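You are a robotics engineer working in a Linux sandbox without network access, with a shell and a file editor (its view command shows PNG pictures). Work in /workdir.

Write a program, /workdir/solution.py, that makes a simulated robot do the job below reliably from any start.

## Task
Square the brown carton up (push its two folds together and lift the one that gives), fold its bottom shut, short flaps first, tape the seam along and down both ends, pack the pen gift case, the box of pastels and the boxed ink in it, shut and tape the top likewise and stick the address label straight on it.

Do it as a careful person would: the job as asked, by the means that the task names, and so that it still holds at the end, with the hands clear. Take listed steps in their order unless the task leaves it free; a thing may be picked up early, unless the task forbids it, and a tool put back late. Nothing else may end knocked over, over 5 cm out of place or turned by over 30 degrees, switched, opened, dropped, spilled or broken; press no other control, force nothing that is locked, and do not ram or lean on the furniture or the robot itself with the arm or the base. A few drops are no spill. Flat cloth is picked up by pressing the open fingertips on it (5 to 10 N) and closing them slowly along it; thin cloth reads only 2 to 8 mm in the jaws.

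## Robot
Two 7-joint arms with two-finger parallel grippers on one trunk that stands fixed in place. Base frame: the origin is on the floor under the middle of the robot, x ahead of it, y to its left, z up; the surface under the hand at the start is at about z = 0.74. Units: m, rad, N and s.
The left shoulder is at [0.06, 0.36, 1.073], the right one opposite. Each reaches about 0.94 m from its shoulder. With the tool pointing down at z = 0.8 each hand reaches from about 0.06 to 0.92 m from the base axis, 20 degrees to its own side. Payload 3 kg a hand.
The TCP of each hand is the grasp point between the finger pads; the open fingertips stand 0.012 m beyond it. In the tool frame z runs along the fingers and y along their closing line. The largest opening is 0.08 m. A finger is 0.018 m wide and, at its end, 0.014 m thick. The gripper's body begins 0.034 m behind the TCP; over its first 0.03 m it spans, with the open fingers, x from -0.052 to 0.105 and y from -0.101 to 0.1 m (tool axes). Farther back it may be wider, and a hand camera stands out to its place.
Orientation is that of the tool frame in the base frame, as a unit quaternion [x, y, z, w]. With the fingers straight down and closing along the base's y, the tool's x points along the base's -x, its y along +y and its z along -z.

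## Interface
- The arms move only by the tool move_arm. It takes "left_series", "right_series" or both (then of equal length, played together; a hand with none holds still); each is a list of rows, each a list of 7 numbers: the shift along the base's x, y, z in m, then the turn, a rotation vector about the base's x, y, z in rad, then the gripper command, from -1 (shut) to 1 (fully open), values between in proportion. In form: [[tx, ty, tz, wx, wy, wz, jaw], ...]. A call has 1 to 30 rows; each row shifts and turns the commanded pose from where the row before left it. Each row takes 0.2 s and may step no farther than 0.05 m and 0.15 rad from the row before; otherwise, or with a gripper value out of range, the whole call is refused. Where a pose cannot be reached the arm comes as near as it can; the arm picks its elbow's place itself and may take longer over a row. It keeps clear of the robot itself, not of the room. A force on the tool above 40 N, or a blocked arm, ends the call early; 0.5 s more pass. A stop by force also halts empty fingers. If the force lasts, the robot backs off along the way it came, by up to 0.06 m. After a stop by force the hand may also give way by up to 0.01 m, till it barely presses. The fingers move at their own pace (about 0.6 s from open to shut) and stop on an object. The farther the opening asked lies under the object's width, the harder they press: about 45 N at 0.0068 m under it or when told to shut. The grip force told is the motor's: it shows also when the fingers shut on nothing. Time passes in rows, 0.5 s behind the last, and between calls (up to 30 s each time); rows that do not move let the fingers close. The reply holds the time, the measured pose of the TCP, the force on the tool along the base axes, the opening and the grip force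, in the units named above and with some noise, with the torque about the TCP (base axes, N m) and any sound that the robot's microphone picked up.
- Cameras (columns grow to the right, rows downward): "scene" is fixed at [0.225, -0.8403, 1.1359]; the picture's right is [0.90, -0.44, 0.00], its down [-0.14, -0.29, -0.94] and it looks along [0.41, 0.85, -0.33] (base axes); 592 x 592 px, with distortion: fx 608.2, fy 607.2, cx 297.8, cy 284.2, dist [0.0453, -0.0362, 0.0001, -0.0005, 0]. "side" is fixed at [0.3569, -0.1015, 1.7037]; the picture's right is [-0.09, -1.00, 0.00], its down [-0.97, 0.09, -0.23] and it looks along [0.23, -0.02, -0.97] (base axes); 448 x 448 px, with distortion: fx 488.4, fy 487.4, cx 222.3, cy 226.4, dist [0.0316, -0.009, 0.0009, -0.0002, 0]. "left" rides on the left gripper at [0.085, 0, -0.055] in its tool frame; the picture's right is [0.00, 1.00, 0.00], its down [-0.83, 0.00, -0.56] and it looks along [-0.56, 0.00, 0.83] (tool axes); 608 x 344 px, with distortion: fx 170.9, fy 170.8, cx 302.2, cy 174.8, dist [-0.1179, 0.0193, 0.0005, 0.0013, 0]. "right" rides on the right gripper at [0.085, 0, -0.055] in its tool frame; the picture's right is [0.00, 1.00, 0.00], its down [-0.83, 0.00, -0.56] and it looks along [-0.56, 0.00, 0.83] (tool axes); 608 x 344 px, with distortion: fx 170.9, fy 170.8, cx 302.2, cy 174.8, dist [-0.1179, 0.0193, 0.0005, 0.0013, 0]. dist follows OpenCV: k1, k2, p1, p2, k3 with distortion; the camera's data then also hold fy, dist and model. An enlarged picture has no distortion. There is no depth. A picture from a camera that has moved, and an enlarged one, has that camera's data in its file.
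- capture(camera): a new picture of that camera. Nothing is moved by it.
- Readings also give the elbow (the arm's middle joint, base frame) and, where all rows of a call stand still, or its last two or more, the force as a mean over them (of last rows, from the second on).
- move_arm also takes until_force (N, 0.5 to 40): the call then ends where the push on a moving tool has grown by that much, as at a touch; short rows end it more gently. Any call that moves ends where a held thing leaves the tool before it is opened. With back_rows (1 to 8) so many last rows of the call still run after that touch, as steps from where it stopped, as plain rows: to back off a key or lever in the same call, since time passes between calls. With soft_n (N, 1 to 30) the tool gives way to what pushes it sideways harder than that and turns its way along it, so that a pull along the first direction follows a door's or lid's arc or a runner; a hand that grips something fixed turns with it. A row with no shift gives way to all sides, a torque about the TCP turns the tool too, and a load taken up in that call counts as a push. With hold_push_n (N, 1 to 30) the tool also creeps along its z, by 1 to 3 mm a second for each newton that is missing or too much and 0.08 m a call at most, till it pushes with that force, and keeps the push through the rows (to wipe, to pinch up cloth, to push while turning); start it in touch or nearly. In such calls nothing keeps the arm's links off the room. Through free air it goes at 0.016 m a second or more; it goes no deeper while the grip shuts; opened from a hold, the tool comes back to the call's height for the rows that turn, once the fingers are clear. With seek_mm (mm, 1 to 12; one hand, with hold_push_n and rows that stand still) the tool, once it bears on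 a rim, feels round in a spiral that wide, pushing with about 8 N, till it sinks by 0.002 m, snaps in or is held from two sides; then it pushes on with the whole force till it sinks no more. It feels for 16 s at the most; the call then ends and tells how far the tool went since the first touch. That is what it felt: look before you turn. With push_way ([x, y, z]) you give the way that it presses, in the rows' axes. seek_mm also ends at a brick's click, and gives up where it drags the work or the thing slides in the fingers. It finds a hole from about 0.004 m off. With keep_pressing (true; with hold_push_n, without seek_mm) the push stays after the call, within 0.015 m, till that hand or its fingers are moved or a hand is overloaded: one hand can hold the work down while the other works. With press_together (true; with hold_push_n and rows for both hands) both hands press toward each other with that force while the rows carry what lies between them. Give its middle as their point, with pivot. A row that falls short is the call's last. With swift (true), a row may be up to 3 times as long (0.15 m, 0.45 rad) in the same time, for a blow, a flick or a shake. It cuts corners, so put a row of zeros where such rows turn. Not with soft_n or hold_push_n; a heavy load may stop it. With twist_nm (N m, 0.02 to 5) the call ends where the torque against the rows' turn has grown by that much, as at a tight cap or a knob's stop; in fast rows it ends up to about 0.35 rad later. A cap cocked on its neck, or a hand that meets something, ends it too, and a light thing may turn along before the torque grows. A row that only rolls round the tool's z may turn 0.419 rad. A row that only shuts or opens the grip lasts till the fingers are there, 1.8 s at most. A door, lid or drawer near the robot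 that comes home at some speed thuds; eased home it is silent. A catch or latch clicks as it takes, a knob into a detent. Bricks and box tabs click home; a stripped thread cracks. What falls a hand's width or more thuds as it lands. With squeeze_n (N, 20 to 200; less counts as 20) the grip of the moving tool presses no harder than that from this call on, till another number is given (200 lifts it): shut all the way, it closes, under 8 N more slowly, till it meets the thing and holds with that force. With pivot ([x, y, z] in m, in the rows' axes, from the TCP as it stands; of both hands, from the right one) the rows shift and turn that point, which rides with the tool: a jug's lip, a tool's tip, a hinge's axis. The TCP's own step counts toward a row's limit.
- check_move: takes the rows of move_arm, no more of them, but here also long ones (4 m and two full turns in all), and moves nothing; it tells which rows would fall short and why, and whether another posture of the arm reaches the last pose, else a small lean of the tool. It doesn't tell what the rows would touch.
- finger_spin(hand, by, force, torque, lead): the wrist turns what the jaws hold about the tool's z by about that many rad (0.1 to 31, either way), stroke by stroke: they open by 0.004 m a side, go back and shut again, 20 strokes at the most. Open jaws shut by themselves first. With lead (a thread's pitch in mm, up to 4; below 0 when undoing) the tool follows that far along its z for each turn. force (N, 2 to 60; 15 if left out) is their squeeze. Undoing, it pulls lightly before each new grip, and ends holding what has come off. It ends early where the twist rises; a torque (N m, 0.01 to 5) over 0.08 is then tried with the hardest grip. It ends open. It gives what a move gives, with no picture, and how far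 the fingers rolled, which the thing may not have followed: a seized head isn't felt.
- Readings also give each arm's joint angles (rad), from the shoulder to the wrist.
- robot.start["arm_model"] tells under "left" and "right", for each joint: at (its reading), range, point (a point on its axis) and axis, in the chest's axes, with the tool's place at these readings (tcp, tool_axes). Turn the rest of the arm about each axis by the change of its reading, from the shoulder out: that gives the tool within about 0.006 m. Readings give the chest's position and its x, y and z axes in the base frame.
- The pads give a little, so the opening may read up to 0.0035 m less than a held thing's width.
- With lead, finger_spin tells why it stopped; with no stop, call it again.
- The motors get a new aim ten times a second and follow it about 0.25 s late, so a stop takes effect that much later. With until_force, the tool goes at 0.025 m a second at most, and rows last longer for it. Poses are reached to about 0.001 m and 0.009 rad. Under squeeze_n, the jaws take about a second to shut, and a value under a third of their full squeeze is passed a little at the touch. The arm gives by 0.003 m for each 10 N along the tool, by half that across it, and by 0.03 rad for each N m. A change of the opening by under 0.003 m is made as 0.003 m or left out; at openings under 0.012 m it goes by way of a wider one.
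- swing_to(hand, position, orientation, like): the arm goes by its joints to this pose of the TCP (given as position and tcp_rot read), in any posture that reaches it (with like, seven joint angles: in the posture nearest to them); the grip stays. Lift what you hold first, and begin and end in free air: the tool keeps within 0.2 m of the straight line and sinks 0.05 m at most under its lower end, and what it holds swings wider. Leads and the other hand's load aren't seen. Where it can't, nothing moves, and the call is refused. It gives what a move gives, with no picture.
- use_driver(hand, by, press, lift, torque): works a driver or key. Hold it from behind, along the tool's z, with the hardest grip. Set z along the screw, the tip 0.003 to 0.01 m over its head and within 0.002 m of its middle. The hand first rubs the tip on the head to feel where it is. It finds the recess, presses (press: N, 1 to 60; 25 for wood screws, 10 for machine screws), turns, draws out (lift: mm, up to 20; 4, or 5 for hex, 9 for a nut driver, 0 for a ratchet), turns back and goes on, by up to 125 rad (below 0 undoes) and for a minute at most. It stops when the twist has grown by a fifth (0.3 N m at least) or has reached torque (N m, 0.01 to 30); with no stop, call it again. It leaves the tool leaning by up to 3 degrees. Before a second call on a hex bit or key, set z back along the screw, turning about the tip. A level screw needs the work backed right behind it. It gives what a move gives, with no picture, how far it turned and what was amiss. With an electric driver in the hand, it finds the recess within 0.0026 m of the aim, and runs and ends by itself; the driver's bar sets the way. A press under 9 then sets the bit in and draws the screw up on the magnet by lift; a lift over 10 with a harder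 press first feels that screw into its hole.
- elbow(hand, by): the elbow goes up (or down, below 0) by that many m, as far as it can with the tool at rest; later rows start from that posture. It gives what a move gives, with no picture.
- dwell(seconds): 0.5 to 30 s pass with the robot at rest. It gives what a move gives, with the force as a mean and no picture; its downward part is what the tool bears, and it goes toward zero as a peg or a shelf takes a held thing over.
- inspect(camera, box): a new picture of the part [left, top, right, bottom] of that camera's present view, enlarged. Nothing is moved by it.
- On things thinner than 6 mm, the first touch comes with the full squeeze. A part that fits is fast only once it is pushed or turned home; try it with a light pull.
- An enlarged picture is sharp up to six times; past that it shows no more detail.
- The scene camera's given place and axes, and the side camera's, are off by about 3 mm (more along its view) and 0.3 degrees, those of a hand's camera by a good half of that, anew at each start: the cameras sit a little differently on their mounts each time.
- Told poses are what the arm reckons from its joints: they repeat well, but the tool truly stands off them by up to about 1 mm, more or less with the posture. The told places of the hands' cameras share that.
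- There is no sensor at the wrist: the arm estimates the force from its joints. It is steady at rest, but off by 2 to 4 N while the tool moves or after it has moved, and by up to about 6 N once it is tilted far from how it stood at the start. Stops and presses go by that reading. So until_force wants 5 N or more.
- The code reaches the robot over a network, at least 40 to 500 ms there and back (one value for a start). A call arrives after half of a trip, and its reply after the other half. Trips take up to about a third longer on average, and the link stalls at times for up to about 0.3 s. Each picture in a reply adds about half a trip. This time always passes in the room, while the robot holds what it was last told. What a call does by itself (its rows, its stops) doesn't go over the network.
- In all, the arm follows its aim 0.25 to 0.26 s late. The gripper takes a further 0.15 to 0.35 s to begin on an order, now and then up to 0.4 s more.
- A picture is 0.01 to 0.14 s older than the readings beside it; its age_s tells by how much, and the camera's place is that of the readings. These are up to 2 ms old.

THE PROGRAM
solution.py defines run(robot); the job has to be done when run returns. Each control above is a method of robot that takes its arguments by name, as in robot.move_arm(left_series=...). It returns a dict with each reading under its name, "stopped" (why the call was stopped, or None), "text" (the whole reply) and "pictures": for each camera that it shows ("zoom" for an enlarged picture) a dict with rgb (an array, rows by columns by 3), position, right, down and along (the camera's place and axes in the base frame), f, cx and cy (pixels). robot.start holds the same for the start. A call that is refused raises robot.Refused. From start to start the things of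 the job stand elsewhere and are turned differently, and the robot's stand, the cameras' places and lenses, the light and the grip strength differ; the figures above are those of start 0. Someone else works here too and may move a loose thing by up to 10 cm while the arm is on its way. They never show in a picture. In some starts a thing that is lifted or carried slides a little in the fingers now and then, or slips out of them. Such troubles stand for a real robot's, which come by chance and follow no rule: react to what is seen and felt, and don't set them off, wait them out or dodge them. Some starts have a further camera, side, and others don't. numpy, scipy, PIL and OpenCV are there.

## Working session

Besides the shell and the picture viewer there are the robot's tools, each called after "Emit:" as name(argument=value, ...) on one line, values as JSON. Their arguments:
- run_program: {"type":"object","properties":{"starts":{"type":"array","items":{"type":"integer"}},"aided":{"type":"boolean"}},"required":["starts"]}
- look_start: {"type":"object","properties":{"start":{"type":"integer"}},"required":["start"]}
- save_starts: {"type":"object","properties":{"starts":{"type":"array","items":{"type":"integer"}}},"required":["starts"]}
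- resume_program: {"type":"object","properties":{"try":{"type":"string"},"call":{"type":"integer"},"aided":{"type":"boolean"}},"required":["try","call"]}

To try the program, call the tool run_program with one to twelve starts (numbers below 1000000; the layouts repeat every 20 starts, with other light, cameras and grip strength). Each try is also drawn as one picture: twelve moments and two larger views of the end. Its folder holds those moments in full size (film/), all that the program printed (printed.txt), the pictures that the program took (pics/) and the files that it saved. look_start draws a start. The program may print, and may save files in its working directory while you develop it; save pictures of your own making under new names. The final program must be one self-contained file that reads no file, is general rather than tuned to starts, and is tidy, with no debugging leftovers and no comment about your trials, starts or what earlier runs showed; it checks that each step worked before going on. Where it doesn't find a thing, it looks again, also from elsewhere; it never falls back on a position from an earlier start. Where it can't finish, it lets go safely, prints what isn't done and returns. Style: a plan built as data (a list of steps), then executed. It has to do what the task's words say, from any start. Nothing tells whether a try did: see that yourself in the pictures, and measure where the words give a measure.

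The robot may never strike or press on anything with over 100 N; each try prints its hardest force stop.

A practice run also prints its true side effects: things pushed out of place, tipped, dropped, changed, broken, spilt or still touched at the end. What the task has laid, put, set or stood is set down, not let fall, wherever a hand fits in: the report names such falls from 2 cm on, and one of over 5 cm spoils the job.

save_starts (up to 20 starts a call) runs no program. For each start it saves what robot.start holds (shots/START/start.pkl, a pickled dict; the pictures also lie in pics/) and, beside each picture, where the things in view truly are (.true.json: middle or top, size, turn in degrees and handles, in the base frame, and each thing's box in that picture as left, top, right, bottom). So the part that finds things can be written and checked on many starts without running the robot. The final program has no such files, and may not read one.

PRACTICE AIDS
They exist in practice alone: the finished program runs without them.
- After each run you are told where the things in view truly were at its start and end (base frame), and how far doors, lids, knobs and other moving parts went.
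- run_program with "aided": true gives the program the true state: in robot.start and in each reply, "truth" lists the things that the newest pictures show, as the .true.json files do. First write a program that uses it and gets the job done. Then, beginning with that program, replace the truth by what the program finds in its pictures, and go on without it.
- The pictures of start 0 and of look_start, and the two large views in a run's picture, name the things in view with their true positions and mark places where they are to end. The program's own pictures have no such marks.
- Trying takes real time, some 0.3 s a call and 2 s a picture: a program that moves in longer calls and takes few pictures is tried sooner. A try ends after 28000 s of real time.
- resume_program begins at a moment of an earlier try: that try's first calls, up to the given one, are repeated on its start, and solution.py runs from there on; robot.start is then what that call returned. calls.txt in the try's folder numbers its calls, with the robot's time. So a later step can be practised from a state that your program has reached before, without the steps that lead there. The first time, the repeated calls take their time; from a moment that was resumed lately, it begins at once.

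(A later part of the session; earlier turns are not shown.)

```bash
cd /workdir && cat src/g_job.py | sed -n 1,520p
```

```text
# ---------------------------------------------------------------- taping

GUN_SQUEEZE = 30                            # N
Place = namedtuple("Place", "along up lean twist", defaults=(0,))


class Strip:
    """One strip of tape: up the far end, along the seam toward the robot and down the near end.

    A place of the gun gives where its roller is (mm from the middle of the carton's top), how the gun leans
    and how far the hand is twisted on the handle. A weak grip gives way before the roller presses hard
    enough for the tape to stick; twisted, it bears more.
    """
    TOP = 9                                 # mm: the roller's height when it presses on the top
    LEG = -35                               # mm: where the tape ends, clear of the other strip

    def __init__(self, body, carton):
        self.body, self.frame, self.shape = body, carton.spot, carton.shape
        self.twist = np.interp(body.readings["right_grasp_force"], (20, GUN_SQUEEZE), (15, 4))
        self.slid = 0.0                     # mm: how far the handle has slid through the fingers

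    def pose(self, along, up, lean, twist=0):
        pose = gun_at(self.shape, (along + self.slid * sin(lean)) / 1000, (up + self.slid * cos(lean)) / 1000, lean)
        return pose._replace(R=turn(Y, twist) @ pose.R)

    def roll(self, *places, step=0.004, swing=3.4):
        """Move the gun through places. Gives what was heard on the way."""
        self.body.heard = ""
        self.body.move(self.frame, step, swing, right=[self.pose(*place) for place in places])
        return self.body.heard

    def feel(self, places, reading, growth):
        """Step the gun through places till a reading has grown by that much. Gives that place."""
        before = []
        for place in places:
            self.roll(place)
            if before and reading() - np.median(before[:4]) > growth:
                return place
            before.append(reading())
        raise Trouble("the gun's roller meets nothing")

    def feel_wall(self, alongs, up, lean):
        """The wall's push on the roller prises the fingers a little apart."""
        return self.feel([Place(along, up, lean) for along in alongs], lambda: self.body.opening("right"), 0.00015).along

    def flaps(self, along, up, angle=90):
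        return astride_flaps(self.shape, angle, along, up)

    def hold_down(self, along):
        for up in np.arange(-0.001, -0.014, -0.0015):
            self.body.move(self.frame, 0.004, left=self.flaps(along, up))
            if self.body.force("left")[2] > 16:
                return
        raise Trouble("the flaps are not under the fingers")

    def approach(self):
        body, frame = self.body, self.frame
        body.travel(frame, left=BESIDE_GUN)
        body.move(frame, 0.018, 4.6, right=[gun_beside(self.shape), self.pose(-137, 100, -8), self.pose(-137, self.LEG, -8)])
        body.reach_under(frame, [self.flaps(0.04, 0.05, 35), self.flaps(0.04, 0.015, 35)])
        body.move(frame, 0.008, left=[self.flaps(0.04, 0, angle) for angle in range(35, 91, 11)])
        self.hold_down(0.04)

    def up_far_end(self):
        wall = self.feel_wall(np.arange(-124, -90, 2.5), self.LEG, -8)
        heard = self.roll((wall, self.LEG, -8, -self.twist))
        heard += self.roll((wall, -4, -8, -self.twist), (wall, -4, -8), (wall, 14, -8), (wall + 3, 28, -8), (-95, 34, -5))
        require("rip" in heard, "the tape has not stuck to the far end")

    def along_seam(self):
        body, top = self.body, self.TOP
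        self.slid = self.feel([Place(-95, up, -5) for up in range(32, -3, -2)], lambda: body.force("right")[2], 5).up - top
        self.roll((-85, top, -2))
        body.move(self.frame, 0.02, left=[self.flaps(0.04, 0.03), shifted(self.flaps(0.04, 0.08), -0.15 * Y)])
        heard = self.roll((-40, top, 3), (0, top, 6), (50, top, 12), (95, top, 20), (100, top - 5, 50), step=0.008, swing=2.6)
        require("rip" in heard, "no tape came off the roll")

    def down_near_end(self):
        body, top, twist = self.body, self.TOP, 0.8 * self.twist
        body.move(self.frame, 0.02, left=[self.flaps(-0.065, 0.08), self.flaps(-0.065, 0.01)])
        self.hold_down(-0.065)
        self.roll((100, top - 7, 68), (107, top - 8, 68), (112, 16, 68), (126, 5, 68))
        wall = self.feel_wall(np.arange(126, 96, -2.5), -10, 68)
        self.roll((wall, -10, 68, twist), (wall, self.LEG + 2, 68, twist))
        for lean in range(43, 22, -4):
            if "snap" in self.roll((wall + (68 - lean) / 4, self.LEG, lean, twist), step=0.008, swing=5):
                return self.roll((wall + 22, self.LEG, lean), (wall + 20, 40, 32), step=0.01, swing=5)
        raise Trouble("the tape is not cut")

    def withdraw(self):
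        """The left hand makes way; then the gun goes up and aside."""
        body, frame = self.body, self.frame
        body.move(frame, 0.02, left=[shifted(body.aimed("left", frame), 0.06 * Z), BESIDE_GUN])
        hand = body.aimed("right", frame)
        low = gun_balls(gun_beside(self.shape))[-1, 2] - gun_balls(hand)[-1, 2]
        body.move(frame, 0.02, 4.6, right=[shifted(hand, max(low - 0.02, 0) * Z), gun_beside(self.shape)])

    def lay(self):
        for part in (self.approach, self.up_far_end, self.along_seam, self.down_near_end, self.withdraw):
            part()


# ---------------------------------------------------------------- the job

class Job:
    """What is known of the table, and the steps of the job."""

    def __init__(self, robot):
        self.body = Body(robot)
        self.eyes = Eyes(self.body)
        self.room = self.carton = None
        self.working = self.squaring = None
        self.gun_spots = {}
        self.taken_from = None

    # ---- looking

    def finder(self, name):
        table = self.room.table
        if name == FLAT:
            return lambda views: find_flat(views, table)
        if name == GUN:
            return lambda views: find_gun(views, table)
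        gun = self.room.loose[GUN].spot.moved(*GUN_HUB[:2])     # it has the colours of two goods
        return lambda views: find_good(views, name, lambda point: table.supports(point) and Spot(*point, 0).distance(gun) > 0.2)

    def find(self, name):
        """Look for a loose thing again."""
        spot = self.room.loose[name].spot
        stations, hands = (AROUND, HANDS) if name == FLAT else (CLOSE, ("right" if name == GUN else "left",))
        self.room.loose[name] = self.eyes.search(name, self.finder(name), spot.moved(0.07 * (name == GUN)), stations, hands)
        return self.room.loose[name]

    def hover(self, name, hand, pose, spot):
        """Bring a hand over a pose in a loose thing's frame and look once more. Gives that frame."""
        above = shifted(pose, HOVER * Z)
        self.body.travel_alone(spot, hand, above, LOW_TRAVEL)
        self.body.move(spot, 0.04, **{hand: above})
        seen = self.finder(name)([self.eyes.view(hand)])
        if not seen:
            return spot
        self.room.loose[name] = seen
        now = seen.spot._replace(yaw=nearest(seen.spot.yaw, spot.yaw, symmetry(seen)))
        require(now.distance(spot) < 0.02 and abs(now.yaw - spot.yaw) < 20, f"the {name} is not where it was")
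        return now

    def observe(self, *shapes):
        """Find the squared carton. True if it has the first of these shapes rather than another."""
        near = self.carton.spot
        self.carton = self.eyes.search(CARTON, lambda views: find_carton(views, shapes, near), near, AROUND)
        return self.carton.shape == shapes[0]

    def survey(self):
        def search(what, finder):
            return self.eyes.search(what, finder, Spot(0.42, -0.17, 0), WIDE)

        table = search("table", find_table)
        flat = search(FLAT, lambda views: find_flat(views, table))
        leaflet = search("leaflet", lambda views: find_leaflet(views, table, flat.spot))
        label = search("label", lambda views: find_label(views, FEEDER[2], table.supports))
        self.room = Room(table, leaflet, label)
        self.room.loose[FLAT] = flat
        for name in (GUN, *GOODS):
            self.room.loose[name] = search(name, self.finder(name))
        self.eyes.calibrate(flat.spot)

    # ---- making room

    def slide(self, holds, way):
        """From over a thing at the first spot, take hold of it and slide it through the others."""
        body, start, pinch = self.body, way[0], holds[0].pinch
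        poses = {hold.hand: hold.pose for hold in holds}

        def above(height):
            return {hand: shifted(pose, height * Z) for hand, pose in poses.items()}

        body.move(start, 0.04, **above(HOVER))
        body.lower(start, **above(0 if pinch else 0.008))
        for hand, deep in above(-0.007).items():
            if pinch:
                require(body.grip(hand, 0.0, squeeze_n=20) > 0.002, "the fingers shut on nothing")
            else:
                require(body.move(start, 0.003, **{hand: deep}, until_force=7), "the fingers met nothing")
        held = {hand: shifted(body.aimed(hand, start), (0 if pinch else -0.0025) * Z) for hand in poses}
        body.move(BASE, 0.008, 2.5, **{hand: [BASE.inside(spot.pose(pose)) for spot in (start, *way)] for hand, pose in held.items()})
        if pinch:
            body.grip(holds[0].hand, holds[0].pose.width)
        body.move(BASE, **{hand: shifted(body.aimed(hand), 0.06 * Z) for hand in poses})

    def clear_away(self, busy, carton, wanted):
        """Slide the loose things that lack room."""
        room = self.room
        for _, name, way, hold in room.clearing(busy, carton, wanted):
            self.slide([hold], [self.hover(name, hold.hand, hold.pose, way[0]), *way[1:]])
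            if name == GUN:
                self.gun_spots.setdefault("home", room.loose[GUN].spot)
            room.loose[name] = room.loose[name]._replace(spot=way[-1])
            require(self.find(name).spot.distance(way[-1]) < MARGIN, f"the {name} did not slide along")

    def make_room(self):
        room, squaring, working = self.room, squaring_sweep(), working_sweep()
        for name in (*GOODS, GUN):
            self.find(name)
        self.working = room.working_spot(working, self.gun_spots.get("home", room.loose[GUN].spot))
        self.squaring = room.squaring_spot(squaring, self.working)
        drag = room.drag_way(room.loose[FLAT].spot, self.squaring.moved(FLAT_HALF))
        busy = np.vstack([placed(self.squaring, squaring.low), placed(self.working, working.low), *(placed(spot, FLAT_BALLS) for spot in drag)])
        self.clear_away(busy, self.working, SCANT)
        self.gun_spots["aside"] = room.loose[GUN].spot

    def place_flat(self):
        goal = self.squaring.moved(FLAT_HALF)
        for _ in range(3):
            flat = self.find(FLAT).spot
            if flat.distance(goal) < 0.012 and abs(nearest(flat.yaw - goal.yaw, 0)) < 4:
                return
            way = [flat, *self.room.drag_way(flat, goal)]
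            holds = self.room.drag_holds(way)
            self.body.travel(flat, **{hold.hand: hold.pose for hold in holds})
            self.slide(holds, way)
            self.room.loose[FLAT] = Thing(goal)
        raise Trouble("the flat carton does not come to its place")

    # ---- squaring

    def lift_fold(self, frame):
        """Push the two folds together and lift the right one till the creases give."""
        body = self.body
        body.travel(frame, **pair(beside_fold, 0.016, 0.1))
        body.move(frame, 0.04, **pair(beside_fold, 0.016, 0.04))
        body.lower(frame, left=beside_fold(-1, 0.016, 0.006), right=beside_fold(1, 0.016, 0.0035))
        body.shift("left", -0.012 * Z, 0.002, until_force=6)
        left, right = body.aimed("left", frame), beside_fold(1, 0.002, 0.0035)
        body.move(frame, 0.003, left=shifted(left, 0.014 * X), right=right)
        require((body.force("right", frame) - body.force("left", frame))[0] > 12, "the folds are not between the hands")

        def lifted(angle, eased):
            return shifted(right, arc(angle) - arc(2) + eased * X)

        body.move(frame, 0.002, right=lifted(12, 0))
        body.move(frame, 0.003, left=shifted(left, 0.009 * X), right=lifted(12, 0.005))
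        body.move(frame, 0.008, right=[*(lifted(angle, 0.005) for angle in (18, 24, 30, 35)),
                                       *(lifted(angle, 0.009) for angle in (28, 22, 15)), lifted(15, 0.03)])

    def flank_folds(self, frame, angle):
        """Bring the hands to the folds of a carton that has risen part of the way."""
        def beside(gap, up):
            return {"left": backstop(angle, vec(-gap, 0, 0.007 + up)), "right": fold_on_fingers(angle, 0.02, 0.01 + up)}

        self.body.travel(frame, **beside(0.02, 0.1))
        self.body.move(frame, 0.04, **beside(0.02, 0.04))
        self.body.lower(frame, **beside(0.02, 0))
        self.body.move(frame, 0.003, **beside(BOARD, 0))

    def raise_walls(self, frame, start):
        """Push the lifted fold on from that angle till the walls stand, and past that, so that they spring back to square."""
        body = self.body
        body.move(frame, 0.01, right=[fold_on_fingers(start, 0.02, 0.01), fold_on_fingers(start, 0.008)])
        if start < 25:
            require(body.move(frame, 0.003, right=fold_on_fingers(start, -0.02), until_force=7), "the fold has not come up")
            frame = frame.moved((body.aimed("right", frame).p - fold_on_fingers(start).p)[0])
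        left = body.aimed("left", frame)
        point, angles = left.p + left.R @ BACKSTOP, [angle for angle in (15, 20, 26, 32, 38, 44, 50, 56, 60, 64, 70, 76, 81, 86) if angle > start]
        slides = np.interp(angles, (44, 64), (0, np.clip(frame.local(self.squaring.world(SLIDE * X))[0], 0, SLIDE)))
        body.move(frame, 0.003, right=fold_on_fingers(start, -0.006))
        body.move(frame, 0.007, left=[backstop(angle, point + slide * X) for angle, slide in zip(angles, slides)],
                  right=[fold_on_fingers(angle, slide - 0.005) for angle, slide in zip(angles, slides)])
        frame = frame.moved(slides[-1])
        self.carton = self.carton._replace(spot=frame.moved(LENGTH / 2))
        body.move(frame, 0.003, right=fold_under_hand(86, -0.004))
        require(body.force("right")[2] > 8, "the walls have not come up")
        body.move(frame, 0.005, left=shifted(backstop(86, point), -0.02 * X))
        body.move(frame, 0.02, left=[shifted(backstop(86, point), vec(-back, 0, up)) for back, up in ((0.04, 0.12), (0.2, 0.2))])
        body.move(frame, 0.008, 3.4, right=[fold_under_hand(angle, np.interp(angle, (97, 115), (-0.004, -0.001))) for angle in range(92, 123, 6)])
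        hand = body.aimed("right", frame)
        body.move(frame, 0.003, right=[shifted(hand, arc(angle) - arc(125)) for angle in (130, 135, 140, 145)], until_force=10)
        body.wait(5)
        hand = shifted(body.aimed("right", frame), -arc(135) - 0.001 * Z)
        body.move(frame, 0.008, right=[shifted(hand, arc(angle)) for angle in (130, 124, 118, 112, 106, 100, 95, 90)])
        body.shift("right", 0.01 * Z, 0.003)
        body.move(frame, 0.02, right=[shifted(hand, arc(90) + vec(0.01, 0, 0.03)), shifted(hand, arc(90) + vec(0.1, 0, 0.09))._replace(R=down(0))])

    def square_up(self):
        if self.carton:
            self.observe(*RISING)
        else:
            self.place_flat()
        carton = self.carton or Carton(self.room.loose[FLAT].spot, LYING, 0, (0, 0))
        frame = carton.spot.moved(-(LENGTH + arc(carton.skew)[0]) / 2)
        if carton.skew < 18:
            self.lift_fold(frame)
            self.carton = carton._replace(skew=LIFTED)
        else:
            self.flank_folds(frame, carton.skew)
        self.raise_walls(frame, min(self.carton.skew, 85))
        self.observe(LYING)
        require(abs(self.carton.skew - 90) < 10, "the carton is not square")
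        del self.room.loose[FLAT]

    # ---- turning and folding

    def turn_between_hands(self, quarter):
        body, frame = self.body, self.carton.spot
        body.take_posture("level")
        body.move(frame, 0.04, **pair(level_lookout, quarter))
        body.move(frame, **both(clamp, (quarter, 0.03, 0, 0.08), (quarter, 0.018, 0, 0.02)))
        body.move(frame, 0.015, **pair(clamp, quarter, 0.012))
        require(body.move(frame, 0.002, **pair(clamp, quarter, -0.01), until_force=6), "the carton is not between the hands")
        gap = np.mean([side * (body.aimed(hand, frame).p - clamp(side, quarter, 0).p) @ quarter.axis for hand, side in SIDES.items()]) - 0.0027
        body.move(frame, 0.002, **pair(clamp, quarter, gap))
        body.move(frame, 0.005, **pair(clamp, quarter, gap, 0, 0.02))
        body.move(frame, 0.02, 6.3, **both(clamp, *[(quarter, gap, share, 0.02) for share in np.linspace(0, 1, 19)[1:]]))
        body.move(frame, 0.004, **pair(clamp, quarter, gap, 1))
        self.carton = self.carton._replace(spot=frame.moved(yaw=quarter.swing))
        body.move(frame, 0.005, **pair(clamp, quarter, 0.02, 1))
        body.move(frame, **pair(clamp, quarter, 0.035, 1, 0.08))
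        body.move(frame, **pair(level_lookout, quarter))

    def quarter_turn(self, quarter):
        if not self.observe(quarter.after, quarter.before):
            self.turn_between_hands(quarter)
            require(self.observe(quarter.after, quarter.before), "the carton has not turned over")

    def bring_in_line(self, shape):
        """Slide the carton by a long flap till its seam points at the right shoulder."""
        for _ in range(3):
            self.observe(shape)
            spot = self.carton.spot._replace(yaw=nearest(self.carton.spot.yaw, self.working.yaw + 20, 180))
            self.carton = self.carton._replace(spot=spot)
            if spot.distance(self.working) < 0.012 and abs(spot.yaw - self.working.yaw) < 4:
                return
            self.body.travel_alone(spot, "right", on_flap(shape).pose)
            self.slide([on_flap(shape)], [spot.toward(self.working, share) for share in np.linspace(0, 1, 6)])
            self.carton = self.carton._replace(spot=self.working)
        raise Trouble("the carton does not come to its place")

    def fold_short_flaps(self, shape, beyond, seconds):
        """Fold them in beyond the level and hold them there, so that they spring back to it."""
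        self.observe(shape)
        body, frame = self.body, self.carton.spot

        def flaps(angles):
            return both(on_short_flap, *[(shape, angle) for angle in angles])

        body.travel(frame, **pair(on_short_flap, shape, -15, 0.08))
        body.move(frame, 0.04, **pair(on_short_flap, shape, -15, 0.05))
        body.lower(frame, **pair(on_short_flap, shape, -12))
        body.move(frame, 0.01, **flaps(range(0, 127, 7)))
        body.move(frame, 0.002, **flaps(np.linspace(130, beyond, 5)), until_force=10)
        body.wait(seconds)
        body.move(frame, 0.015, **both(on_short_flap, *[(shape, angle) for angle in range(135, 70, -12)], (shape, 70, 0.1)))
        require(self.observe(shape.flaps(shape.upper[0], FOLDED), shape), "the short flaps do not stay in")

    def fold_long_flaps(self, shape):
        self.observe(shape)
        body, frame = self.body, self.carton.spot
        start, away = shape.upper[0] - 15, 0.024 * (shape.upper[0] < 0)
        body.travel(frame, **pair(on_long_flap, shape, start, 0.14, away))
        body.move(frame, 0.03, **pair(on_long_flap, shape, start, 0.05, away))
        body.lower(frame, **pair(on_long_flap, shape, start, 0, away))
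        body.move(frame, 0.007, 2.9, **both(on_long_flap, *[(shape, angle) for angle in range(start, 91, 5)]))
        body.wait(8)
        body.move(frame, 0.015, **both(on_long_flap, *[(shape, angle) for angle in range(80, 29, -10)], (shape, 20, 0.06), (shape, 0, 0.08)))
        require(self.observe(shape.flaps(AJAR, FOLDED), shape) and min(self.carton.long) > 25, "the long flaps do not stay in")

    def splay_long_flaps(self):
        """Bend them outward, so that a hand can reach into the carton."""
        self.observe(UPRIGHT)
        body, frame = self.body, self.carton.spot

        def flaps(angles):
            return both(on_long_flap, *[(UPRIGHT, angle, 0, 0, True) for angle in angles])

        body.travel(frame, **pair(on_long_flap, UPRIGHT, 14, 0.08, 0, True))
        body.move(frame, 0.04, **pair(on_long_flap, UPRIGHT, 14, 0.04, 0, True))
        body.lower(frame, **pair(on_long_flap, UPRIGHT, 14, 0, 0, True))
        body.move(frame, 0.008, **flaps(np.linspace(8, -132, 20)))
        body.wait(3)
        body.move(frame, 0.012, **flaps(np.linspace(-122, -30, 6)))
        require(self.observe(UPRIGHT.flaps(SPLAYED, 0), UPRIGHT), "the long flaps do not stay out")

    # ---- taping

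    def take_gun(self):
        body = self.body
        spot = self.hover(GUN, "right", on_gun(), self.find(GUN).spot)
        body.lower(spot, right=[on_gun(0.04, back=0.01), on_gun()])
        require(0.018 < body.grip("right", 0.0, squeeze_n=GUN_SQUEEZE) < 0.027, "the gun's handle is not in the fingers")
        self.gun_spots.setdefault("home", spot)
        body.move(spot, 0.006, right=on_gun(0.02, 0.0))
        body.move(spot, 0.015, right=on_gun(0.1, 0.0))
        body.move(BASE, 0.02, right=carrying_gun(spot, self.room.table))

    def lay_gun_down(self, where):
        body, spot = self.body, gun_place(self.gun_spots[where], self.carton.spot)
        body.move(BASE, 0.02, 4.6, right=carrying_gun(spot, self.room.table))
        body.move(spot, 0.02, right=on_gun(0.1, 0.0))
        body.lower(spot, 20, right=on_gun(0.012, 0.0))
        body.move(spot, 0.003, right=on_gun(-0.008, 0.0), until_force=6)
        body.grip("right", on_gun().width)
        body.shift("right", 0.08 * Z)
        self.room.loose[GUN] = Thing(spot)
        body.swing("down")

    def put_gun_back(self):
        def at_home():
            home, lies = (spot.moved(*GUN_HUB[:2]) for spot in (self.gun_spots["home"], self.find(GUN).spot))
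            return lies.distance(home) < 0.04 and abs(nearest(lies.yaw - home.yaw, 0)) < 8

        if not self.body.holds("right"):
            if at_home():
                return
            self.take_gun()
        self.lay_gun_down("home")
        require(at_home(), "the gun is not in its place")

    def is_taped(self, shape):
        self.observe(shape.flaps(90, 90))
        views = self.eyes.views
        for place in OVER_ENDS:
            shown = tape_shows(views, self.carton)
            if shown.any() and not shown.all():
                views = views + self.eyes.look_from(self.carton.spot, pair(over_end, shape, *place))
        return tape_shows(views, self.carton).all()

    def tape(self, shape, where):
        """Tape the seam and both ends, and lay the gun down there."""
        if self.body.holds("right"):
            self.lay_gun_down(where)
        if not self.is_taped(shape):
            self.observe(shape.flaps(AJAR, FOLDED))
            self.take_gun()
            Strip(self.body, self.carton).lay()
            self.lay_gun_down(where)
            require(self.is_taped(shape), "the tape does not lie along the seam and down both ends")

    # ---- packing

    def take_good(self, name):
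        body, room = self.body, self.room
        for other in reversed(GOODS):
            if other in room.loose:
                self.find(other)
        self.clear_away(placed(self.carton.spot, face_balls(UPRIGHT.faces())), self.carton.spot, 0.002)
        good = room.loose[name]
        pose = on_good(name, good.size)
        spot = self.hover(name, "left", pose, room.grasp(name, good, self.carton.spot)[0])
        try:
            body.lower(spot, left=pose)
        except Trouble:
            room.vain.append(spot)
            raise
        require(abs(vec(*good.size[1:]) - body.grip("left", 0.0, squeeze_n=20)).min() < 0.008, f"the {name} is not in the fingers")
        self.taken_from = spot.pose(pose)
        body.shift("left", 0.03 * Z, 0.01)

    def put_in(self, name):
        body, frame, pose = self.body, self.carton.spot, in_carton(name)
        body.travel(frame, LOW_TRAVEL, 0.02, left=pose)
        body.move(frame, 0.015, left=[shifted(pose, 0.1 * Z), shifted(pose, 0.03 * Z)])
        body.move(frame, 0.005, left=pose, until_force=8)
        require(body.holds("left"), f"the {name} has left the fingers")
        body.grip("left", body.opening("left") + 0.007)
        body.shift("left", 0.03 * Z, 0.008)

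    def pack(self, name):
        def inside(views):
            return filled(views, self.carton.spot.world(MOUTH), PACKED_COLOUR[name]) > 0.02

        if not self.body.holds("left"):
            self.observe(UPRIGHT.flaps(SPLAYED, 0))
            self.room.loose[CARTON] = Thing(self.carton.spot)
            if not (self.taken_from and inside(self.eyes.views)):
                self.take_good(name)
        if self.body.holds("left"):
            self.put_in(name)
        self.eyes.search(f"{name} in the carton", inside, self.carton.spot, AROUND)
        del self.room.loose[name]
        self.taken_from = None

    # ---- labelling

    def make_room_for_label(self):
        """Push the carton away from the robot, if the left wrist would come too near the right shoulder."""
        self.observe(SEALED)
        body, frame, sweep = self.body, self.carton.spot, Sweep(LAYING + LEAVING, faces=[SEALED.faces()])
        push = max(LABEL_PUSHES, key=lambda by: min(self.room.margin_at(sweep, frame.moved(-by)), MARGIN))
        if push:
            body.travel_alone(frame, "right", at_near_end(0.012), LOW_TRAVEL)
            body.move(frame, right=at_near_end(0.012, 0.045))
            body.lower(frame, right=at_near_end(0.012))
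            body.move(frame, 0.005, right=[at_near_end(-push)] * 3 + [at_near_end(0.012 - push)])
            self.carton = self.carton._replace(spot=frame.moved(-push))

    def label_on_feeder(self, views):
        return find_label(views, FEEDER[2], lambda point: Spot(*point, 0).distance(self.room.label) < 0.13)

    def take_label(self):
        body, frame = self.body, self.eyes.search("label", self.label_on_feeder, self.room.label, CLOSE, ("left",))
        body.travel(frame, LOW_TRAVEL, left=at_feeder(-0.11, 0.12, 0.04))
        body.move(frame, left=[at_feeder(-0.11, 0.12, 0.04), at_feeder(-0.1, 0.011, 0.04)])
        body.lower(frame, left=at_feeder(-0.053, 0.011, 0.04))
        body.grip("left", 0.024)
        body.move(frame, 0.004, left=at_feeder(-0.053, 0.021, 0.024))
        body.grip("left", 0.0, squeeze_n=200)
        body.move(frame, 0.004, left=[at_feeder(-0.05, 0.028), at_feeder(-0.043, 0.065)])
        body.move(frame, 0.008, left=at_feeder(-0.05, 0.13))

    def lay_label(self):
        body, frame = self.body, self.carton.spot
        body.travel(frame, LOW_TRAVEL, 0.02, left=LAYING[0])
        body.move(frame, 0.015, left=LAYING[0])
        body.move(frame, 0.004, left=LAYING)
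        body.grip("left", 0.008)
        body.move(frame, 0.004, left=LEAVING)
        body.move(frame, 0.015, left=laying_label(0.06, 0.14, 90, 0.008))

    def label_on_carton(self, views):
```

```bash
cd /workdir && sed -n 520,640p src/g_job.py; cat src/c_motion.py
```

```text
    def label_on_carton(self, views):
        return find_label(views, 2 * SHUT_END, lambda point: Spot(*point, 0).distance(self.carton.spot) < 0.08, PAPER_ON_CARD)

    def stick_label(self):
        self.observe(SEALED)
        if not self.label_on_carton(self.eyes.views):
            self.take_label()
            self.lay_label()
        self.eyes.search("label on the carton", self.label_on_carton, self.carton.spot, AROUND)

    def press_label(self):
        body, carton = self.body, self.carton.spot
        label = self.eyes.search("label on the carton", self.label_on_carton, carton, AROUND)
        frame = label._replace(yaw=nearest(label.yaw, carton.yaw, 180))
        body.travel_alone(frame, "left", dabbing(0, 0.03))
        for along in (0, -0.022, -0.044, 0.022, 0.044):
            body.move(frame, 0.04, left=dabbing(along, 0.008))
            require(body.move(frame, 0.004, left=dabbing(along, -0.012), until_force=8), "the fingers do not meet the label")
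            body.move(frame, left=dabbing(along, 0.008))
        require(abs(frame.yaw - carton.yaw) < 8, "the label is askew")
        require((abs(carton.local(frame.world(label_faces(0)))) < (HALF_L, HALF_W, 1)).all(), "the label stands over an edge")

    # ---- ending, and troubles

    def stand_clear(self):
        self.body.travel(BASE, **PARKED)

    def back_off(self):
        """After a trouble, draw the empty hands back and raise both."""
        body = self.body
        body.settle()
        empty = [hand for hand in HANDS if not (body.holds(hand) and body.aimed(hand).p[2] > 0.06)]
        for hand in empty:
            if body.aim[hand].width < 0.01:
                body.grip(hand, min(body.opening(hand) + 0.02, 0.08))
        try:
            body.move(BASE, 0.01, **{hand: shifted(body.aimed(hand), -0.04 * (hand in empty) * body.aim[hand].R[:, 2]) for hand in HANDS})
        except Trouble:
            body.move(BASE, 0.01, **{hand: shifted(body.aimed(hand), vec(0.03, -0.03 * side, 0.02)) for hand, side in SIDES.items()})
        if body.holds("right") and body.aim["right"].R[2, 2] > -0.5:
            Strip(body, self.carton).withdraw()
        body.rise()

    def let_go(self):
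        """Put back what the hands hold, and leave them clear."""
        body = self.body
        if body.holds("left") and self.taken_from:
            pose = BASE.inside(self.taken_from)._replace(width=0.0)
            body.travel(BASE, left=pose)
            body.move(BASE, 0.02, left=shifted(pose, 0.03 * Z))
            body.move(BASE, 0.005, left=pose, until_force=6)
            body.grip("left", self.taken_from.width)
        if body.holds("right"):
            self.lay_gun_down("home")
        self.stand_clear()


Step = namedtuple("Step", "says do arguments", defaults=((),))
PLAN = [
    Step("look over the table", Job.survey),
    Step("make room", Job.make_room),
    Step("square the carton up", Job.square_up),
    Step("stand it bottom up", Job.quarter_turn, (STAND_UP,)),
    Step("bring it in line", Job.bring_in_line, (BOTTOM_UP,)),
    Step("fold the bottom's short flaps", Job.fold_short_flaps, (BOTTOM_UP, 160, 0.5)),
    Step("fold the bottom's long flaps", Job.fold_long_flaps, (BOTTOM_UP.flaps(0, FOLDED),)),
    Step("tape the bottom", Job.tape, (BOTTOM_UP, "aside")),
    Step("tip the carton on its end", Job.quarter_turn, (TIP_OVER,)),
    Step("set it upright", Job.quarter_turn, (SET_UPRIGHT,)),
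    Step("bring it in line again", Job.bring_in_line, (UPRIGHT,)),
    Step("open the top wide", Job.splay_long_flaps),
    *(Step(f"pack the {name}", Job.pack, (name,)) for name in GOODS),
    Step("fold the top's short flaps", Job.fold_short_flaps, (UPRIGHT.flaps(SPLAYED, 0), 146, 12)),
    Step("fold the top's long flaps", Job.fold_long_flaps, (UPRIGHT.flaps(SPLAYED, FOLDED),)),
    Step("tape the top", Job.tape, (UPRIGHT, "home")),
    Step("put the gun back", Job.put_gun_back),
    Step("make room for the labelling", Job.make_room_for_label),
    Step("stick the label on", Job.stick_label),
    Step("press the label down", Job.press_label),
    Step("take the hands away", Job.stand_clear),
]
ATTEMPTS = 5


def attempt(robot, says, action, *arguments):
    """True if the action went through; else its trouble is printed."""
    try:
        action(*arguments)
    except (Trouble, robot.Refused) as trouble:
        print(f"{says}: {trouble}")
        return False
    return True


def perform(robot, job, step):
    for _ in range(ATTEMPTS):
        if attempt(robot, step.says, step.do, job, *step.arguments):
            return True
        attempt(robot, "back off", job.back_off)
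    return False


def run(robot):
    job = Job(robot)
    for index, step in enumerate(PLAN):
        if not perform(robot, job, step):
            attempt(robot, "let go", job.let_go)
            print("Not done:", "; ".join(later.says for later in PLAN[index:]))
            return
    print("Done.")


# ---------------------------------------------------------------- motion

BASE = Spot(0, 0, 0)
TRAVEL, LOW_TRAVEL = 0.34, 0.26             # heights of a hand on its way
HOVER = 0.08                                # from this far over a thing a hand comes down with care
SIDES = {"left": -1, "right": 1}
PARKED = {"left": Pose(vec(0.42, 0.25, TRAVEL), down(160), 0.08), "right": Pose(vec(0.42, -0.56, TRAVEL), down(200), 0.08)}
MIDDLE_BEARING = {"left": 90, "right": 225}  # of the camera, in the wrist's range
# The hands point down or at each other. They change over in one place; of each posture, the tool's axes and the joints (rad) there.
CHANGING_PLACE = {"left": vec(0.48, -0.05, TRAVEL), "right": vec(0.48, -0.49, TRAVEL)}
POSTURES = {"down": {"left": (down(140), [0.65, 0.11, 0.13, 1.91, -0.02, 1.13, 0.09]),
                     "right": (down(220), [-0.14, -0.34, -0.15, 2.4, -0.06, 1.07, -0.95])},
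            "level": {"left": (tool(-Y, Z), [0.42, 0.1, 0.1, 2.35, 1.96, 1.22, 0.64]),
                      "right": (tool(Y, Z), [-0.36, 0.29, -0.41, 2.05, 1.06, 2.16, 0.61])}}
HAND_BALLS = np.array([*[(0, y, -0.055, 0.021) for y in np.linspace(-0.083, 0.083, 8)],
                       *[(0, y, -0.088, 0.028) for y in np.linspace(-0.076, 0.076, 6)],
                       (-0.04, 0, -0.068, 0.02), (0.055, 0, -0.07, 0.02), (0.093, 0, -0.072, 0.023),
                       (0, 0, -0.145, 0.047), (0, 0, -0.185, 0.052), (0, 0, -0.22, 0.052), (0, 0, -0.258, 0.056)])


def hand_balls(pose):
    """The hand as balls: x, y, z and radius."""
    fingers = [(0, side * (pose.width / 2 + 0.8 * r), z, r) for side in (-1, 1) for z, r in ((0.004, 0.009), (-0.011, 0.011), (-0.027, 0.014))]
    balls = np.vstack([fingers, HAND_BALLS])
    return np.c_[balls[:, :3] @ pose.R.T + pose.p, balls[:, 3]]


def wrists(hand, spot, poses):
    """Where the forearm ends in each of these poses."""
    fingers = np.array([pose.R[:, 2] for pose in poses]) @ spot.R.T
    behind = spot.world([pose.p for pose in poses]) - 0.21 * fingers
    aside = np.cross(fingers, np.cross(SHOULDER[hand] - behind, fingers))
    return behind + 0.088 * aside / np.linalg.norm(aside, axis=1, keepdims=True)


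def reach_margin(hand, spot, poses):
    """How far these poses are from stretching the arm, or from folding it up fully."""
    span = np.linalg.norm(wrists(hand, spot, poses) - SHOULDER[hand], axis=1)
    return min(0.718 - span.max(), span.min() - 0.2)


def wrist_bend(hand, spot, pose):
    """How far a hand that points down is bent in from the line of its forearm, with the elbow up."""
    way, fingers = wrists(hand, spot, [pose])[0] - SHOULDER[hand], spot.R @ pose.R[:, 2]
    span, out = np.linalg.norm(way), np.linalg.norm(way[:2])
    at_wrist = np.degrees(np.arccos(min((FOREARM ** 2 + span ** 2 - UPPER_ARM ** 2) / (2 * FOREARM * span), 1)))
    return bearing((out, way[2])) - at_wrist - FOREARM_CRANK - bearing((fingers[:2] @ way[:2] / out, fingers[2]))


def shoulder_room(balls):
    """The least distance between balls and the right arm's shoulder and column."""
    away = balls[:, :3] - SHOULDER["right"]
    gaps = np.minimum(np.linalg.norm(away, axis=1) - SHOULDER_RADIUS, np.linalg.norm(away[:, :2], axis=1) - COLUMN_RADIUS)
    return (gaps - balls[:, 3]).min()


def raised(hand, pose, height):
    """A pose of the base frame at that height, drawn toward the shoulder as far as the arm's length demands."""
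    pose, shoulder = pose._replace(p=np.r_[pose.p[:2], height]), np.r_[SHOULDER[hand][:2], height]
    nearer = (shifted(pose, share * (shoulder - pose.p)) for share in np.arange(0, 0.4, 0.01))
    return next((near for near in nearer if reach_margin(hand, BASE, [near]) > 0.015), pose)


def pair(pose_of, *case):
    """The poses of both hands, from a function of a hand's side."""
    return {hand: pose_of(side, *case) for hand, side in SIDES.items()}


def both(pose_of, *cases):
    """The ways of both hands, through each of these cases."""
    return {hand: [pose_of(side, *case) for case in cases] for hand, side in SIDES.items()}


def rotation_between(start, end):
    return Rotation.from_matrix(end @ start.T).as_rotvec()


class Body:
    """The robot, moved by hand poses that are given in a frame on the table."""

    def __init__(self, robot):
        self.robot, self.readings = robot, robot.start
        self.aim = {hand: self.pose(hand) for hand in HANDS}
        self.posture = "down"
        self.heard = ""
        self.moves = 0

    def call(self, control, **arguments):
        reply = getattr(self.robot, control)(**arguments)
        self.heard += str(reply.get("heard") or "")
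        if "left_position" in reply:
            self.readings = reply
            self.moves += 1
        return reply

    def pose(self, hand):
        R = Rotation.from_quat(self.readings[hand + "_tcp_rot"]).as_matrix()
        return Pose(vec(*self.readings[hand + "_position"]), R, self.opening(hand))

    def opening(self, hand):
        return float(self.readings[hand + "_opening"])

    def force(self, hand, frame=BASE):
        return vec(*self.readings[hand + "_contact_force"]) @ frame.R

    def aimed(self, hand, frame=BASE):
        return frame.inside(self.aim[hand])

    def settle(self):
        """Take the poses that the hands have as their aims."""
        self.aim = {hand: self.pose(hand)._replace(width=aim.width) for hand, aim in self.aim.items()}

    def rows(self, ways, step, swing):
        """Cut the ways into rows of move_arm, each with the poses that it leads to."""
        now, rows = dict(self.aim), []
        for leg in range(max(map(len, ways.values()))):
            goals = {hand: Pose(*(old if new is None else new for old, new in zip(now[hand], way[min(leg, len(way) - 1)])))
                     for hand, way in ways.items()}
            changes = {hand: np.r_[goal.p - now[hand].p, rotation_between(now[hand].R, goal.R)] for hand, goal in goals.items()}
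            count = int(max(max(np.linalg.norm(c[:3]) / step, np.degrees(np.linalg.norm(c[3:])) / swing) for c in changes.values()) + 0.999)
            for _ in range(max(count, 1)):
                row = {hand: change / max(count, 1) for hand, change in changes.items()}
                now = {**now, **{hand: Pose(now[hand].p + part[:3], Rotation.from_rotvec(part[3:]).as_matrix() @ now[hand].R, goals[hand].width)
                                 for hand, part in row.items()}}
                rows.append(({hand: [*part.tolist(), min(float(now[hand].width) / 0.04 - 1, 1.0)] for hand, part in row.items()}, now))
        return rows

    def move(self, frame, step=0.03, swing=7, left=None, right=None, jolted=False, **options):
        """Move through one pose or a list of them. True if a touch that was asked for ended the move.

        A slow move goes on after one jolt, such as that of card which slips under a hand.
        """
        ways = {hand: [frame.pose(pose) for pose in (way if isinstance(way, list) else [way])]
                for hand, way in zip(HANDS, (left, right)) if way is not None}
        rows = self.rows(ways, step, swing)
        for first in range(0, len(rows), 30):
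            part = rows[first:first + 30]
            reply = self.call("move_arm", **{hand + "_series": [row[hand] for row, _ in part] for hand in ways}, **options)
            self.aim = part[-1][1]
            short = [line for line in reply["text"].splitlines() if "out of reach" in line]
            if short or reply["stopped"]:
                self.settle()
                if short:
                    raise OutOfReach(short[0])
                jolt = re.search(r"row (\d+).*passed its limit", reply["stopped"])
                if jolt and step <= 0.01 and not jolted and "until_force" not in options:
                    rest = {hand: [BASE.inside(poses[hand]) for _, poses in rows[first + int(jolt[1]) - 1:]] for hand in HANDS}
                    return self.move(BASE, step, swing, **rest, jolted=True, **options)
                require("as much as was asked" in reply["stopped"], reply["stopped"])
                return True
        return False

    def shift(self, hand, by, step=0.03, **options):
        return self.move(BASE, step, **{hand: shifted(self.aimed(hand), by)}, **options)

    def grip(self, hand, width, **options):
        """Open or shut the fingers; gives the opening."""
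        self.move(BASE, **{hand: [self.aimed(hand)._replace(width=width)] * (7 if width == 0 else 4)}, **options)
        return self.opening(hand)

    def holds(self, hand):
        return self.aim[hand].width == 0 and self.opening(hand) > 0.012

    def lower(self, frame, force=10, **poses):
        """Go to poses that should be free."""
        require(not self.move(frame, 0.008, **poses, until_force=force), "something is in the hand's way")

    def reach_under(self, frame, way):
        """Move the left hand; the right elbow gives way where it has to."""
        for _ in range(3):
            try:
                return self.move(frame, left=way)
            except OutOfReach:
                self.call("elbow", hand="right", by=-0.04)
        return self.move(frame, left=way)

    def wait(self, seconds):
        self.call("dwell", seconds=seconds)

    def rise(self, height=TRAVEL):
        self.settle()
        low = {hand: self.aimed(hand) for hand in HANDS if self.aimed(hand).p[2] < height - 0.02}
        if low:
            self.move(BASE, 0.04, **{hand: [shifted(pose, max(0.15 - pose.p[2], 0) * Z), raised(hand, pose, height)] for hand, pose in low.items()})

    def travel(self, frame, height=TRAVEL, step=0.045, **goals):
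        """Bring hands that point more or less down up, round by the way the wrists allow, and over their goals."""
        self.rise(height)
        self.take_posture("down")
        starts, goals = {hand: self.aimed(hand) for hand in HANDS}, {hand: BASE.inside(frame.pose(goal)) for hand, goal in goals.items()}
        ends = {hand: raised(hand, goals[hand], max(height, goals[hand].p[2])).p if hand in goals else starts[hand].p for hand in HANDS}
        closing = np.linalg.norm(ends["left"] - ends["right"]) < min(0.36, np.linalg.norm(starts["left"].p - starts["right"].p))
        crowded = np.linalg.norm(starts["left"].p - starts["right"].p) < 0.3
        ways = {}
        for hand, goal in goals.items():
            start = starts[hand]
            first, last = (nearest(bearing(pose.R[:, 0]), MIDDLE_BEARING[hand]) for pose in (start, goal))
            halfway = down((first + last) / 2) if abs(last - first) > 90 else Rotation.from_matrix([start.R, goal.R]).mean().as_matrix()
            shares = (0, 0, 1) if closing else (1, 1, 1) if crowded else (0.5, 1, 1)
            ways[hand] = [Pose(start.p + shares[0] * (ends[hand] - start.p), start.R, goal.width)] if crowded and not closing else []
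            ways[hand] += [Pose(start.p + share * (ends[hand] - start.p), R, goal.width) for share, R in zip(shares, (halfway, goal.R, goal.R))]
        self.move(BASE, step, 8.4, **ways)

    def travel_alone(self, frame, hand, goal, height=TRAVEL):
        """Bring one hand over its goal, and the other out of its way."""
        self.travel(BASE, height, **{**PARKED, hand: BASE.inside(frame.pose(goal))})

    def take_posture(self, posture):
        if posture != self.posture:
            self.swing(posture)

    def swing(self, posture):
        """Bring both arms into a posture by their joints, however they have wound up."""
        places = {hand: Pose(CHANGING_PLACE[hand], R, 0.08) for hand, (R, _) in POSTURES[self.posture].items()}
        if self.posture == "down":
            self.travel(BASE, **places)
        else:
            self.move(BASE, 0.04, **places)
        self.posture = posture
        for hand, (R, joints) in POSTURES[posture].items():
            self.call("swing_to", hand=hand, position=BASE.world(CHANGING_PLACE[hand]).tolist(),
                      orientation=Rotation.from_matrix(R).as_quat().tolist(), like=joints)
        self.settle()
```

```bash
cd /workdir && cat src/e_poses.py; ls runs | tail -15
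```

```text
# ---------------------------------------------------------------- hand poses

TIP, BACKSTOP = (0, 0, 0.012), (-0.008, 0, 0.009)   # points of the fingers, in the tool's axes

# Squaring, in a frame at the fold that stays down, x along the carton.
SQUARING_YAW = -90
LIFTED = 11                                 # the angle at which the lifted fold stays
SLIDE = 0.11                                # how far the carton is slid along while it rises


def leaned(lean, camera):
    return turn(Y, -lean) @ tool(-Z, camera)


def beside_fold(side, gap, height):
    """Fingers on end beside one of the flat carton's two folds."""
    return touching(vec(FLAT_HALF + side * (FLAT_HALF + gap), 0, height), leaned(9.5 + side / 2, side * X), TIP, 0.05)


def arc(angle):
    return WIDTH * vec(cos(angle), 0, sin(angle))


def rising_fold(angle):
    return vec(LENGTH, 0, 2 * BOARD) + arc(angle)


def fold_on_fingers(angle, along=0.0, up=0.0):
    """The right fingers' flanks against the rising fold."""
    return touching(rising_fold(angle) + vec(along, 0, up), leaned(np.interp(angle, (40, 85), (10, 35)), X), (-0.0105, 0, -0.018), 0.05)


def fold_under_hand(angle, up=0.0):
    """The right hand's heel on the top wall, with its fingers behind the fold."""
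    return touching(rising_fold(angle) + vec(-0.0545, 0, up), leaned(np.interp(angle, (104, 135), (35, 56)), X), (-0.052, 0, -0.05), 0.05)


def backstop(angle, point):
    """The left fingers behind the other fold, which lean away as the wall rises."""
    up = np.interp(angle, (32, 44, 60, 76), (0, 0.0035, 0.0065, 0.014))
    return touching(point + up * Z, leaned(np.interp(angle, (44, 60, 76), (9, 14, 34)), -X), BACKSTOP, 0.05)


# All further poses are in a frame under the carton's middle, x along the carton.
class Quarter(namedtuple("Quarter", "before after axis angle grip roll tilts swing")):
    """A quarter turn between both hands. The left wrist can't point along its arm, so the carton may be swung round meanwhile."""

    def heading(self, share):
        return turn(Z, self.swing * min(1, 2.5 * share))

    def attitude(self, share):
        return self.heading(share) @ turn(self.axis, share * self.angle)


STAND_UP = Quarter(LYING, BOTTOM_UP, X, -90, vec(0, -0.018, 0.04), 20, (0, 0), 0)
TIP_OVER = Quarter(BOTTOM_UP.flaps(90, 90), ON_END, Y, 90, vec(-0.02, 0, 0.01), -50, (33, 0), -30)
SET_UPRIGHT = Quarter(ON_END, UPRIGHT, Y, 90, vec(-0.034, 0, 0.018), -78, (0, 8), 0)


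def clamp(side, quarter, gap, share=0.0, lift=0.0):
    """Fingertips on two opposite walls, at a share of the quarter turn."""
    Q, tilt = quarter.attitude(share), np.interp(share, (0, 0.4, 1), (quarter.tilts[0] * (side < 0), 0, quarter.tilts[1]))
    out, camera = side * Q @ quarter.axis, Q @ turn(quarter.axis, quarter.roll) @ Z
    point = (depth(quarter.before.centred() @ Q.T) + lift) * Z + Q @ quarter.grip + (quarter.axis @ (HALF_L, HALF_W, 0) + gap) * out
    return touching(point, tool(-cos(tilt) * out - sin(tilt) * camera, cos(tilt) * camera - sin(tilt) * out), (0.008, 0, 0.0115), 0.035)


def level_lookout(side, quarter):
    out = side * quarter.heading(1) @ quarter.axis
    return Pose((quarter.axis @ (HALF_L, HALF_W, 0) + 0.07) * out + 0.3 * Z, tool(-out, Z), 0.08)


def flap_point(hinge, angle, radius, thickness):
    """(outward, up) of a point on a flap, from its wall's line and the carton's middle."""
    return thickness * cos(angle) - radius * sin(angle), hinge + radius * cos(angle) + thickness * sin(angle)


def on_short_flap(side, shape, angle, up=0.0):
    """One finger behind a short flap, the other outside the carton."""
    out, height = flap_point(SHORT_HINGE, angle, np.interp(angle, (0, 90, 135), (0.06, 0.043, 0.038)), 0.0096)
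    width = np.interp(angle, (10, 65), (0.014, 0.08))
    point = vec(side * (HALF_L - BOARD / 2 + out), -0.035 if shape.lower == OPEN else -0.01, shape.middle + height + up)
    R = leaned((side > 0) * np.interp(angle, (10, 70), (8, 4)), -Y)
    return touching(point, R, (0, -side * np.sign(R[0, 1]) * (width / 2 + 0.007), 0.005), width)


def on_long_flap(side, shape, angle, up=0.0, away=0.0, inside=False):
    """Both fingers on the outside of a long flap, or on its inside."""
    face = -1 if inside else 1
    out, height = flap_point(LONG_HINGE, angle, np.interp(-angle if inside else angle, (-85, -50, 0, 90), (0.064, 0.056, 0.056, 0.046)), 0.0076 * face)
    lean = 20 if inside else np.interp(angle, (-45, -15), (26, 22))
    point = vec(side * 0.04, side * (HALF_W - BOARD / 2 + out + away), shape.middle + height + up)
    return touching(point, turn(X, -side * lean) @ tool(-Z, side * Y), (-0.003 * face, 0, 0.0055), 0.08)


def astride_flaps(shape, angle, along, up=0.0):
    """One of the left fingers on each long flap."""
    out, height = flap_point(LONG_HINGE, angle, 0.052, BOARD / 2)
    width = min(2 * (HALF_W - BOARD / 2 + out), 0.08) if along > 0 else 0.06
    return touching(vec(along, 0, shape.middle + height + up), leaned(-8 if along > 0 else 10, X), TIP, width)


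BESIDE_GUN = Pose(vec(-0.015, -0.2, TRAVEL), down(0), 0.08)


def gun_at(shape, along, up, lean, aside=0.0):
    """The right hand's pose that has the gun's roller there, from the middle of the carton's top."""
    toward_roller, toward_blade = vec(-sin(lean), 0, -cos(lean)), vec(-cos(lean), 0, sin(lean))
    R = np.stack([toward_roller, toward_blade, np.cross(toward_roller, toward_blade)], 1)
    return Pose(vec(along, aside, shape.middle + SHUT_END + up) + R @ (GUN_GRIP.p - GUN_ROLLER), R @ GUN_GRIP.R, 0.0)


def gun_beside(shape):
    return gun_at(shape, 0, 0.1, 0, 0.12)


def gun_balls(pose):
    R = pose.R @ GUN_GRIP.R.T
    return np.c_[pose.p + (GUN_BALLS[:, :3] - GUN_GRIP.p) @ R.T, GUN_BALLS[:, 3]]


def on_gun(up=0.0, width=0.055, back=0.0):
    """In the frame of the lying gun."""
    return Pose(GUN_GRIP.p + vec(-back, 0, GUN_HEIGHT + up), GUN_GRIP.R, width)


def carrying_gun(spot, table):
    """In the base frame: the gun as it lies at that spot, but raised, drawn back and well over the table."""
    return Pose(vec(0.45, max(spot.y, table.right + 0.16), TRAVEL), spot.R @ GUN_GRIP.R, 0.0)


OVER_ENDS = [(0.135, 0.0, 0.08), (0.135, 0.04, 0.12)]


def over_end(side, shape, along, aside, up):
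    """A hand's camera beyond an end of the carton, looking back at it."""
    return Pose(vec(side * along, side * aside, shape.middle + SHUT_END + up), down(90 - 90 * side), 0.08)


LABEL_ASIDE = -0.022                        # from the seam; the leaflet shows the label on one flap
LABEL_PUSHES = (0, 0.02, 0.03, 0.04, 0.05)  # how far the carton may be pushed away to give the left wrist room


def at_near_end(gap, up=0.0):
    return touching(vec(HALF_L + gap, 0, 0.068 + up), leaned(-8, X), (-0.009, 0, 0.012), 0.08)


def label_hand(point, way, width, slant=41):
    """The left fingers one over the other, slanting down along a way."""
    return Pose(point, tool(cos(slant) * way - sin(slant) * Z, np.cross(Z, way)), width)


def at_feeder(ahead, up, width=0.0):
    """In the frame of the label on its feeder."""
    return label_hand(vec(ahead, 0, FEEDER[2] + up), X, width)


def laying_label(along, up, slant=41, width=0.0):
    return label_hand(vec(along, LABEL_ASIDE, 2 * SHUT_END + up), -X, width, slant)


# The label's free end comes down first. Then the lower finger slides out from under the other end.
LAYING = [laying_label(*place) for place in ((0.02, 0.12), (0.018, 0.082), (0.03, 0.066), (0.042, 0.048), (0.05, 0.032), (0.052, 0.026))]
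LEAVING = [laying_label(*place, 0.008) for place in ((0.066, 0.026, 46), (0.078, 0.03, 51), (0.082, 0.05, 58))]


def dabbing(along, up):
    return touching(vec(along, 0, 2 * SHUT_END + up), down(0), TIP, 0.03)


# Packing. A good is taken near its end, slantwise, so that its other end hangs low in the carton.
Packing = namedtuple("Packing", "end above pitch place yaw")
PACKING = {"pen case": Packing(0.066, 0.004, 13, vec(-0.047, 0.021, 0.069), 10),
           "pastels": Packing(0.036, 0.004, 25, vec(0.045, -0.017, 0.069), -170),
           "ink": Packing(0.0, -0.008, 0, vec(-0.003, -0.016, 0.075), 0)}


def on_good(name, size):
    """In the good's frame."""
    end, above, pitch = PACKING[name][:3]
    return Pose(vec(-end, 0, size[2] + above), leaned(pitch, X), size[1] + 0.022)


def in_carton(name):
    return Pose(PACKING[name].place, down(PACKING[name].yaw), 0.0)


# A thing is slid over the table between the fingers, or under their tips.
Hold = namedtuple("Hold", "hand pose pinch")


def holds_on_flat(hand, way):
    """The two hands stand side by side when the flat carton has turned half of the way."""
    side, across = SIDES[hand], -90 - (way[0].yaw + way[-1].yaw) / 2
    points = [np.clip((offset + side * 0.125) * turn(Z, across) @ X, (-1, -0.1, 0), (1, 0.1, 0)) + 0.02 * Z for offset in (0.03, 0)]
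    return [Hold(hand, Pose(point, down(across + 90 - side * camera), 0.02), False) for point in points for camera in (90, 110, 125, 70)]


def on_flap(shape):
    return Hold("right", Pose(vec(0, HALF_W - BOARD / 2, shape.middle + OPEN_END - 0.018), down(0), 0.05), True)


def holds_on(name, size):
    if name == GUN:
        return [Hold("right", on_gun(back=0.01), True)]
    length, width, height = size
    if height > width:
        holds = [(Pose(height * Z, down(0), width + 0.022), True)]
    else:
        holds = [(Pose((height + 0.002) * Z, down(0), width + 0.022), True), (Pose((height + TIP[2]) * Z, down(90), 0.045), False)]
    holds += [(Pose(vec(0.012 - length / 2, 0, max(height - 0.012, 0.024)), leaned(lean, camera), width + 0.016), True)
              for lean, camera in ((0, X), (25, X), (50, X), (0, -X), (25, -X))]
    return [Hold(hand, Pose(turn(Z, yaw) @ pose.p, turn(Z, yaw) @ pose.R, pose.width), pinch)
            for pose, pinch in holds for hand in HANDS for yaw in range(0, 360, 90 if length == width else 180)]
127_start77
127_start78
127_start79
128_start68
128_start81
128_start82
128_start83
128_start84
128_start85
128_start86
128_start89
128_start93
128_start97
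128_start98
128_start99
```

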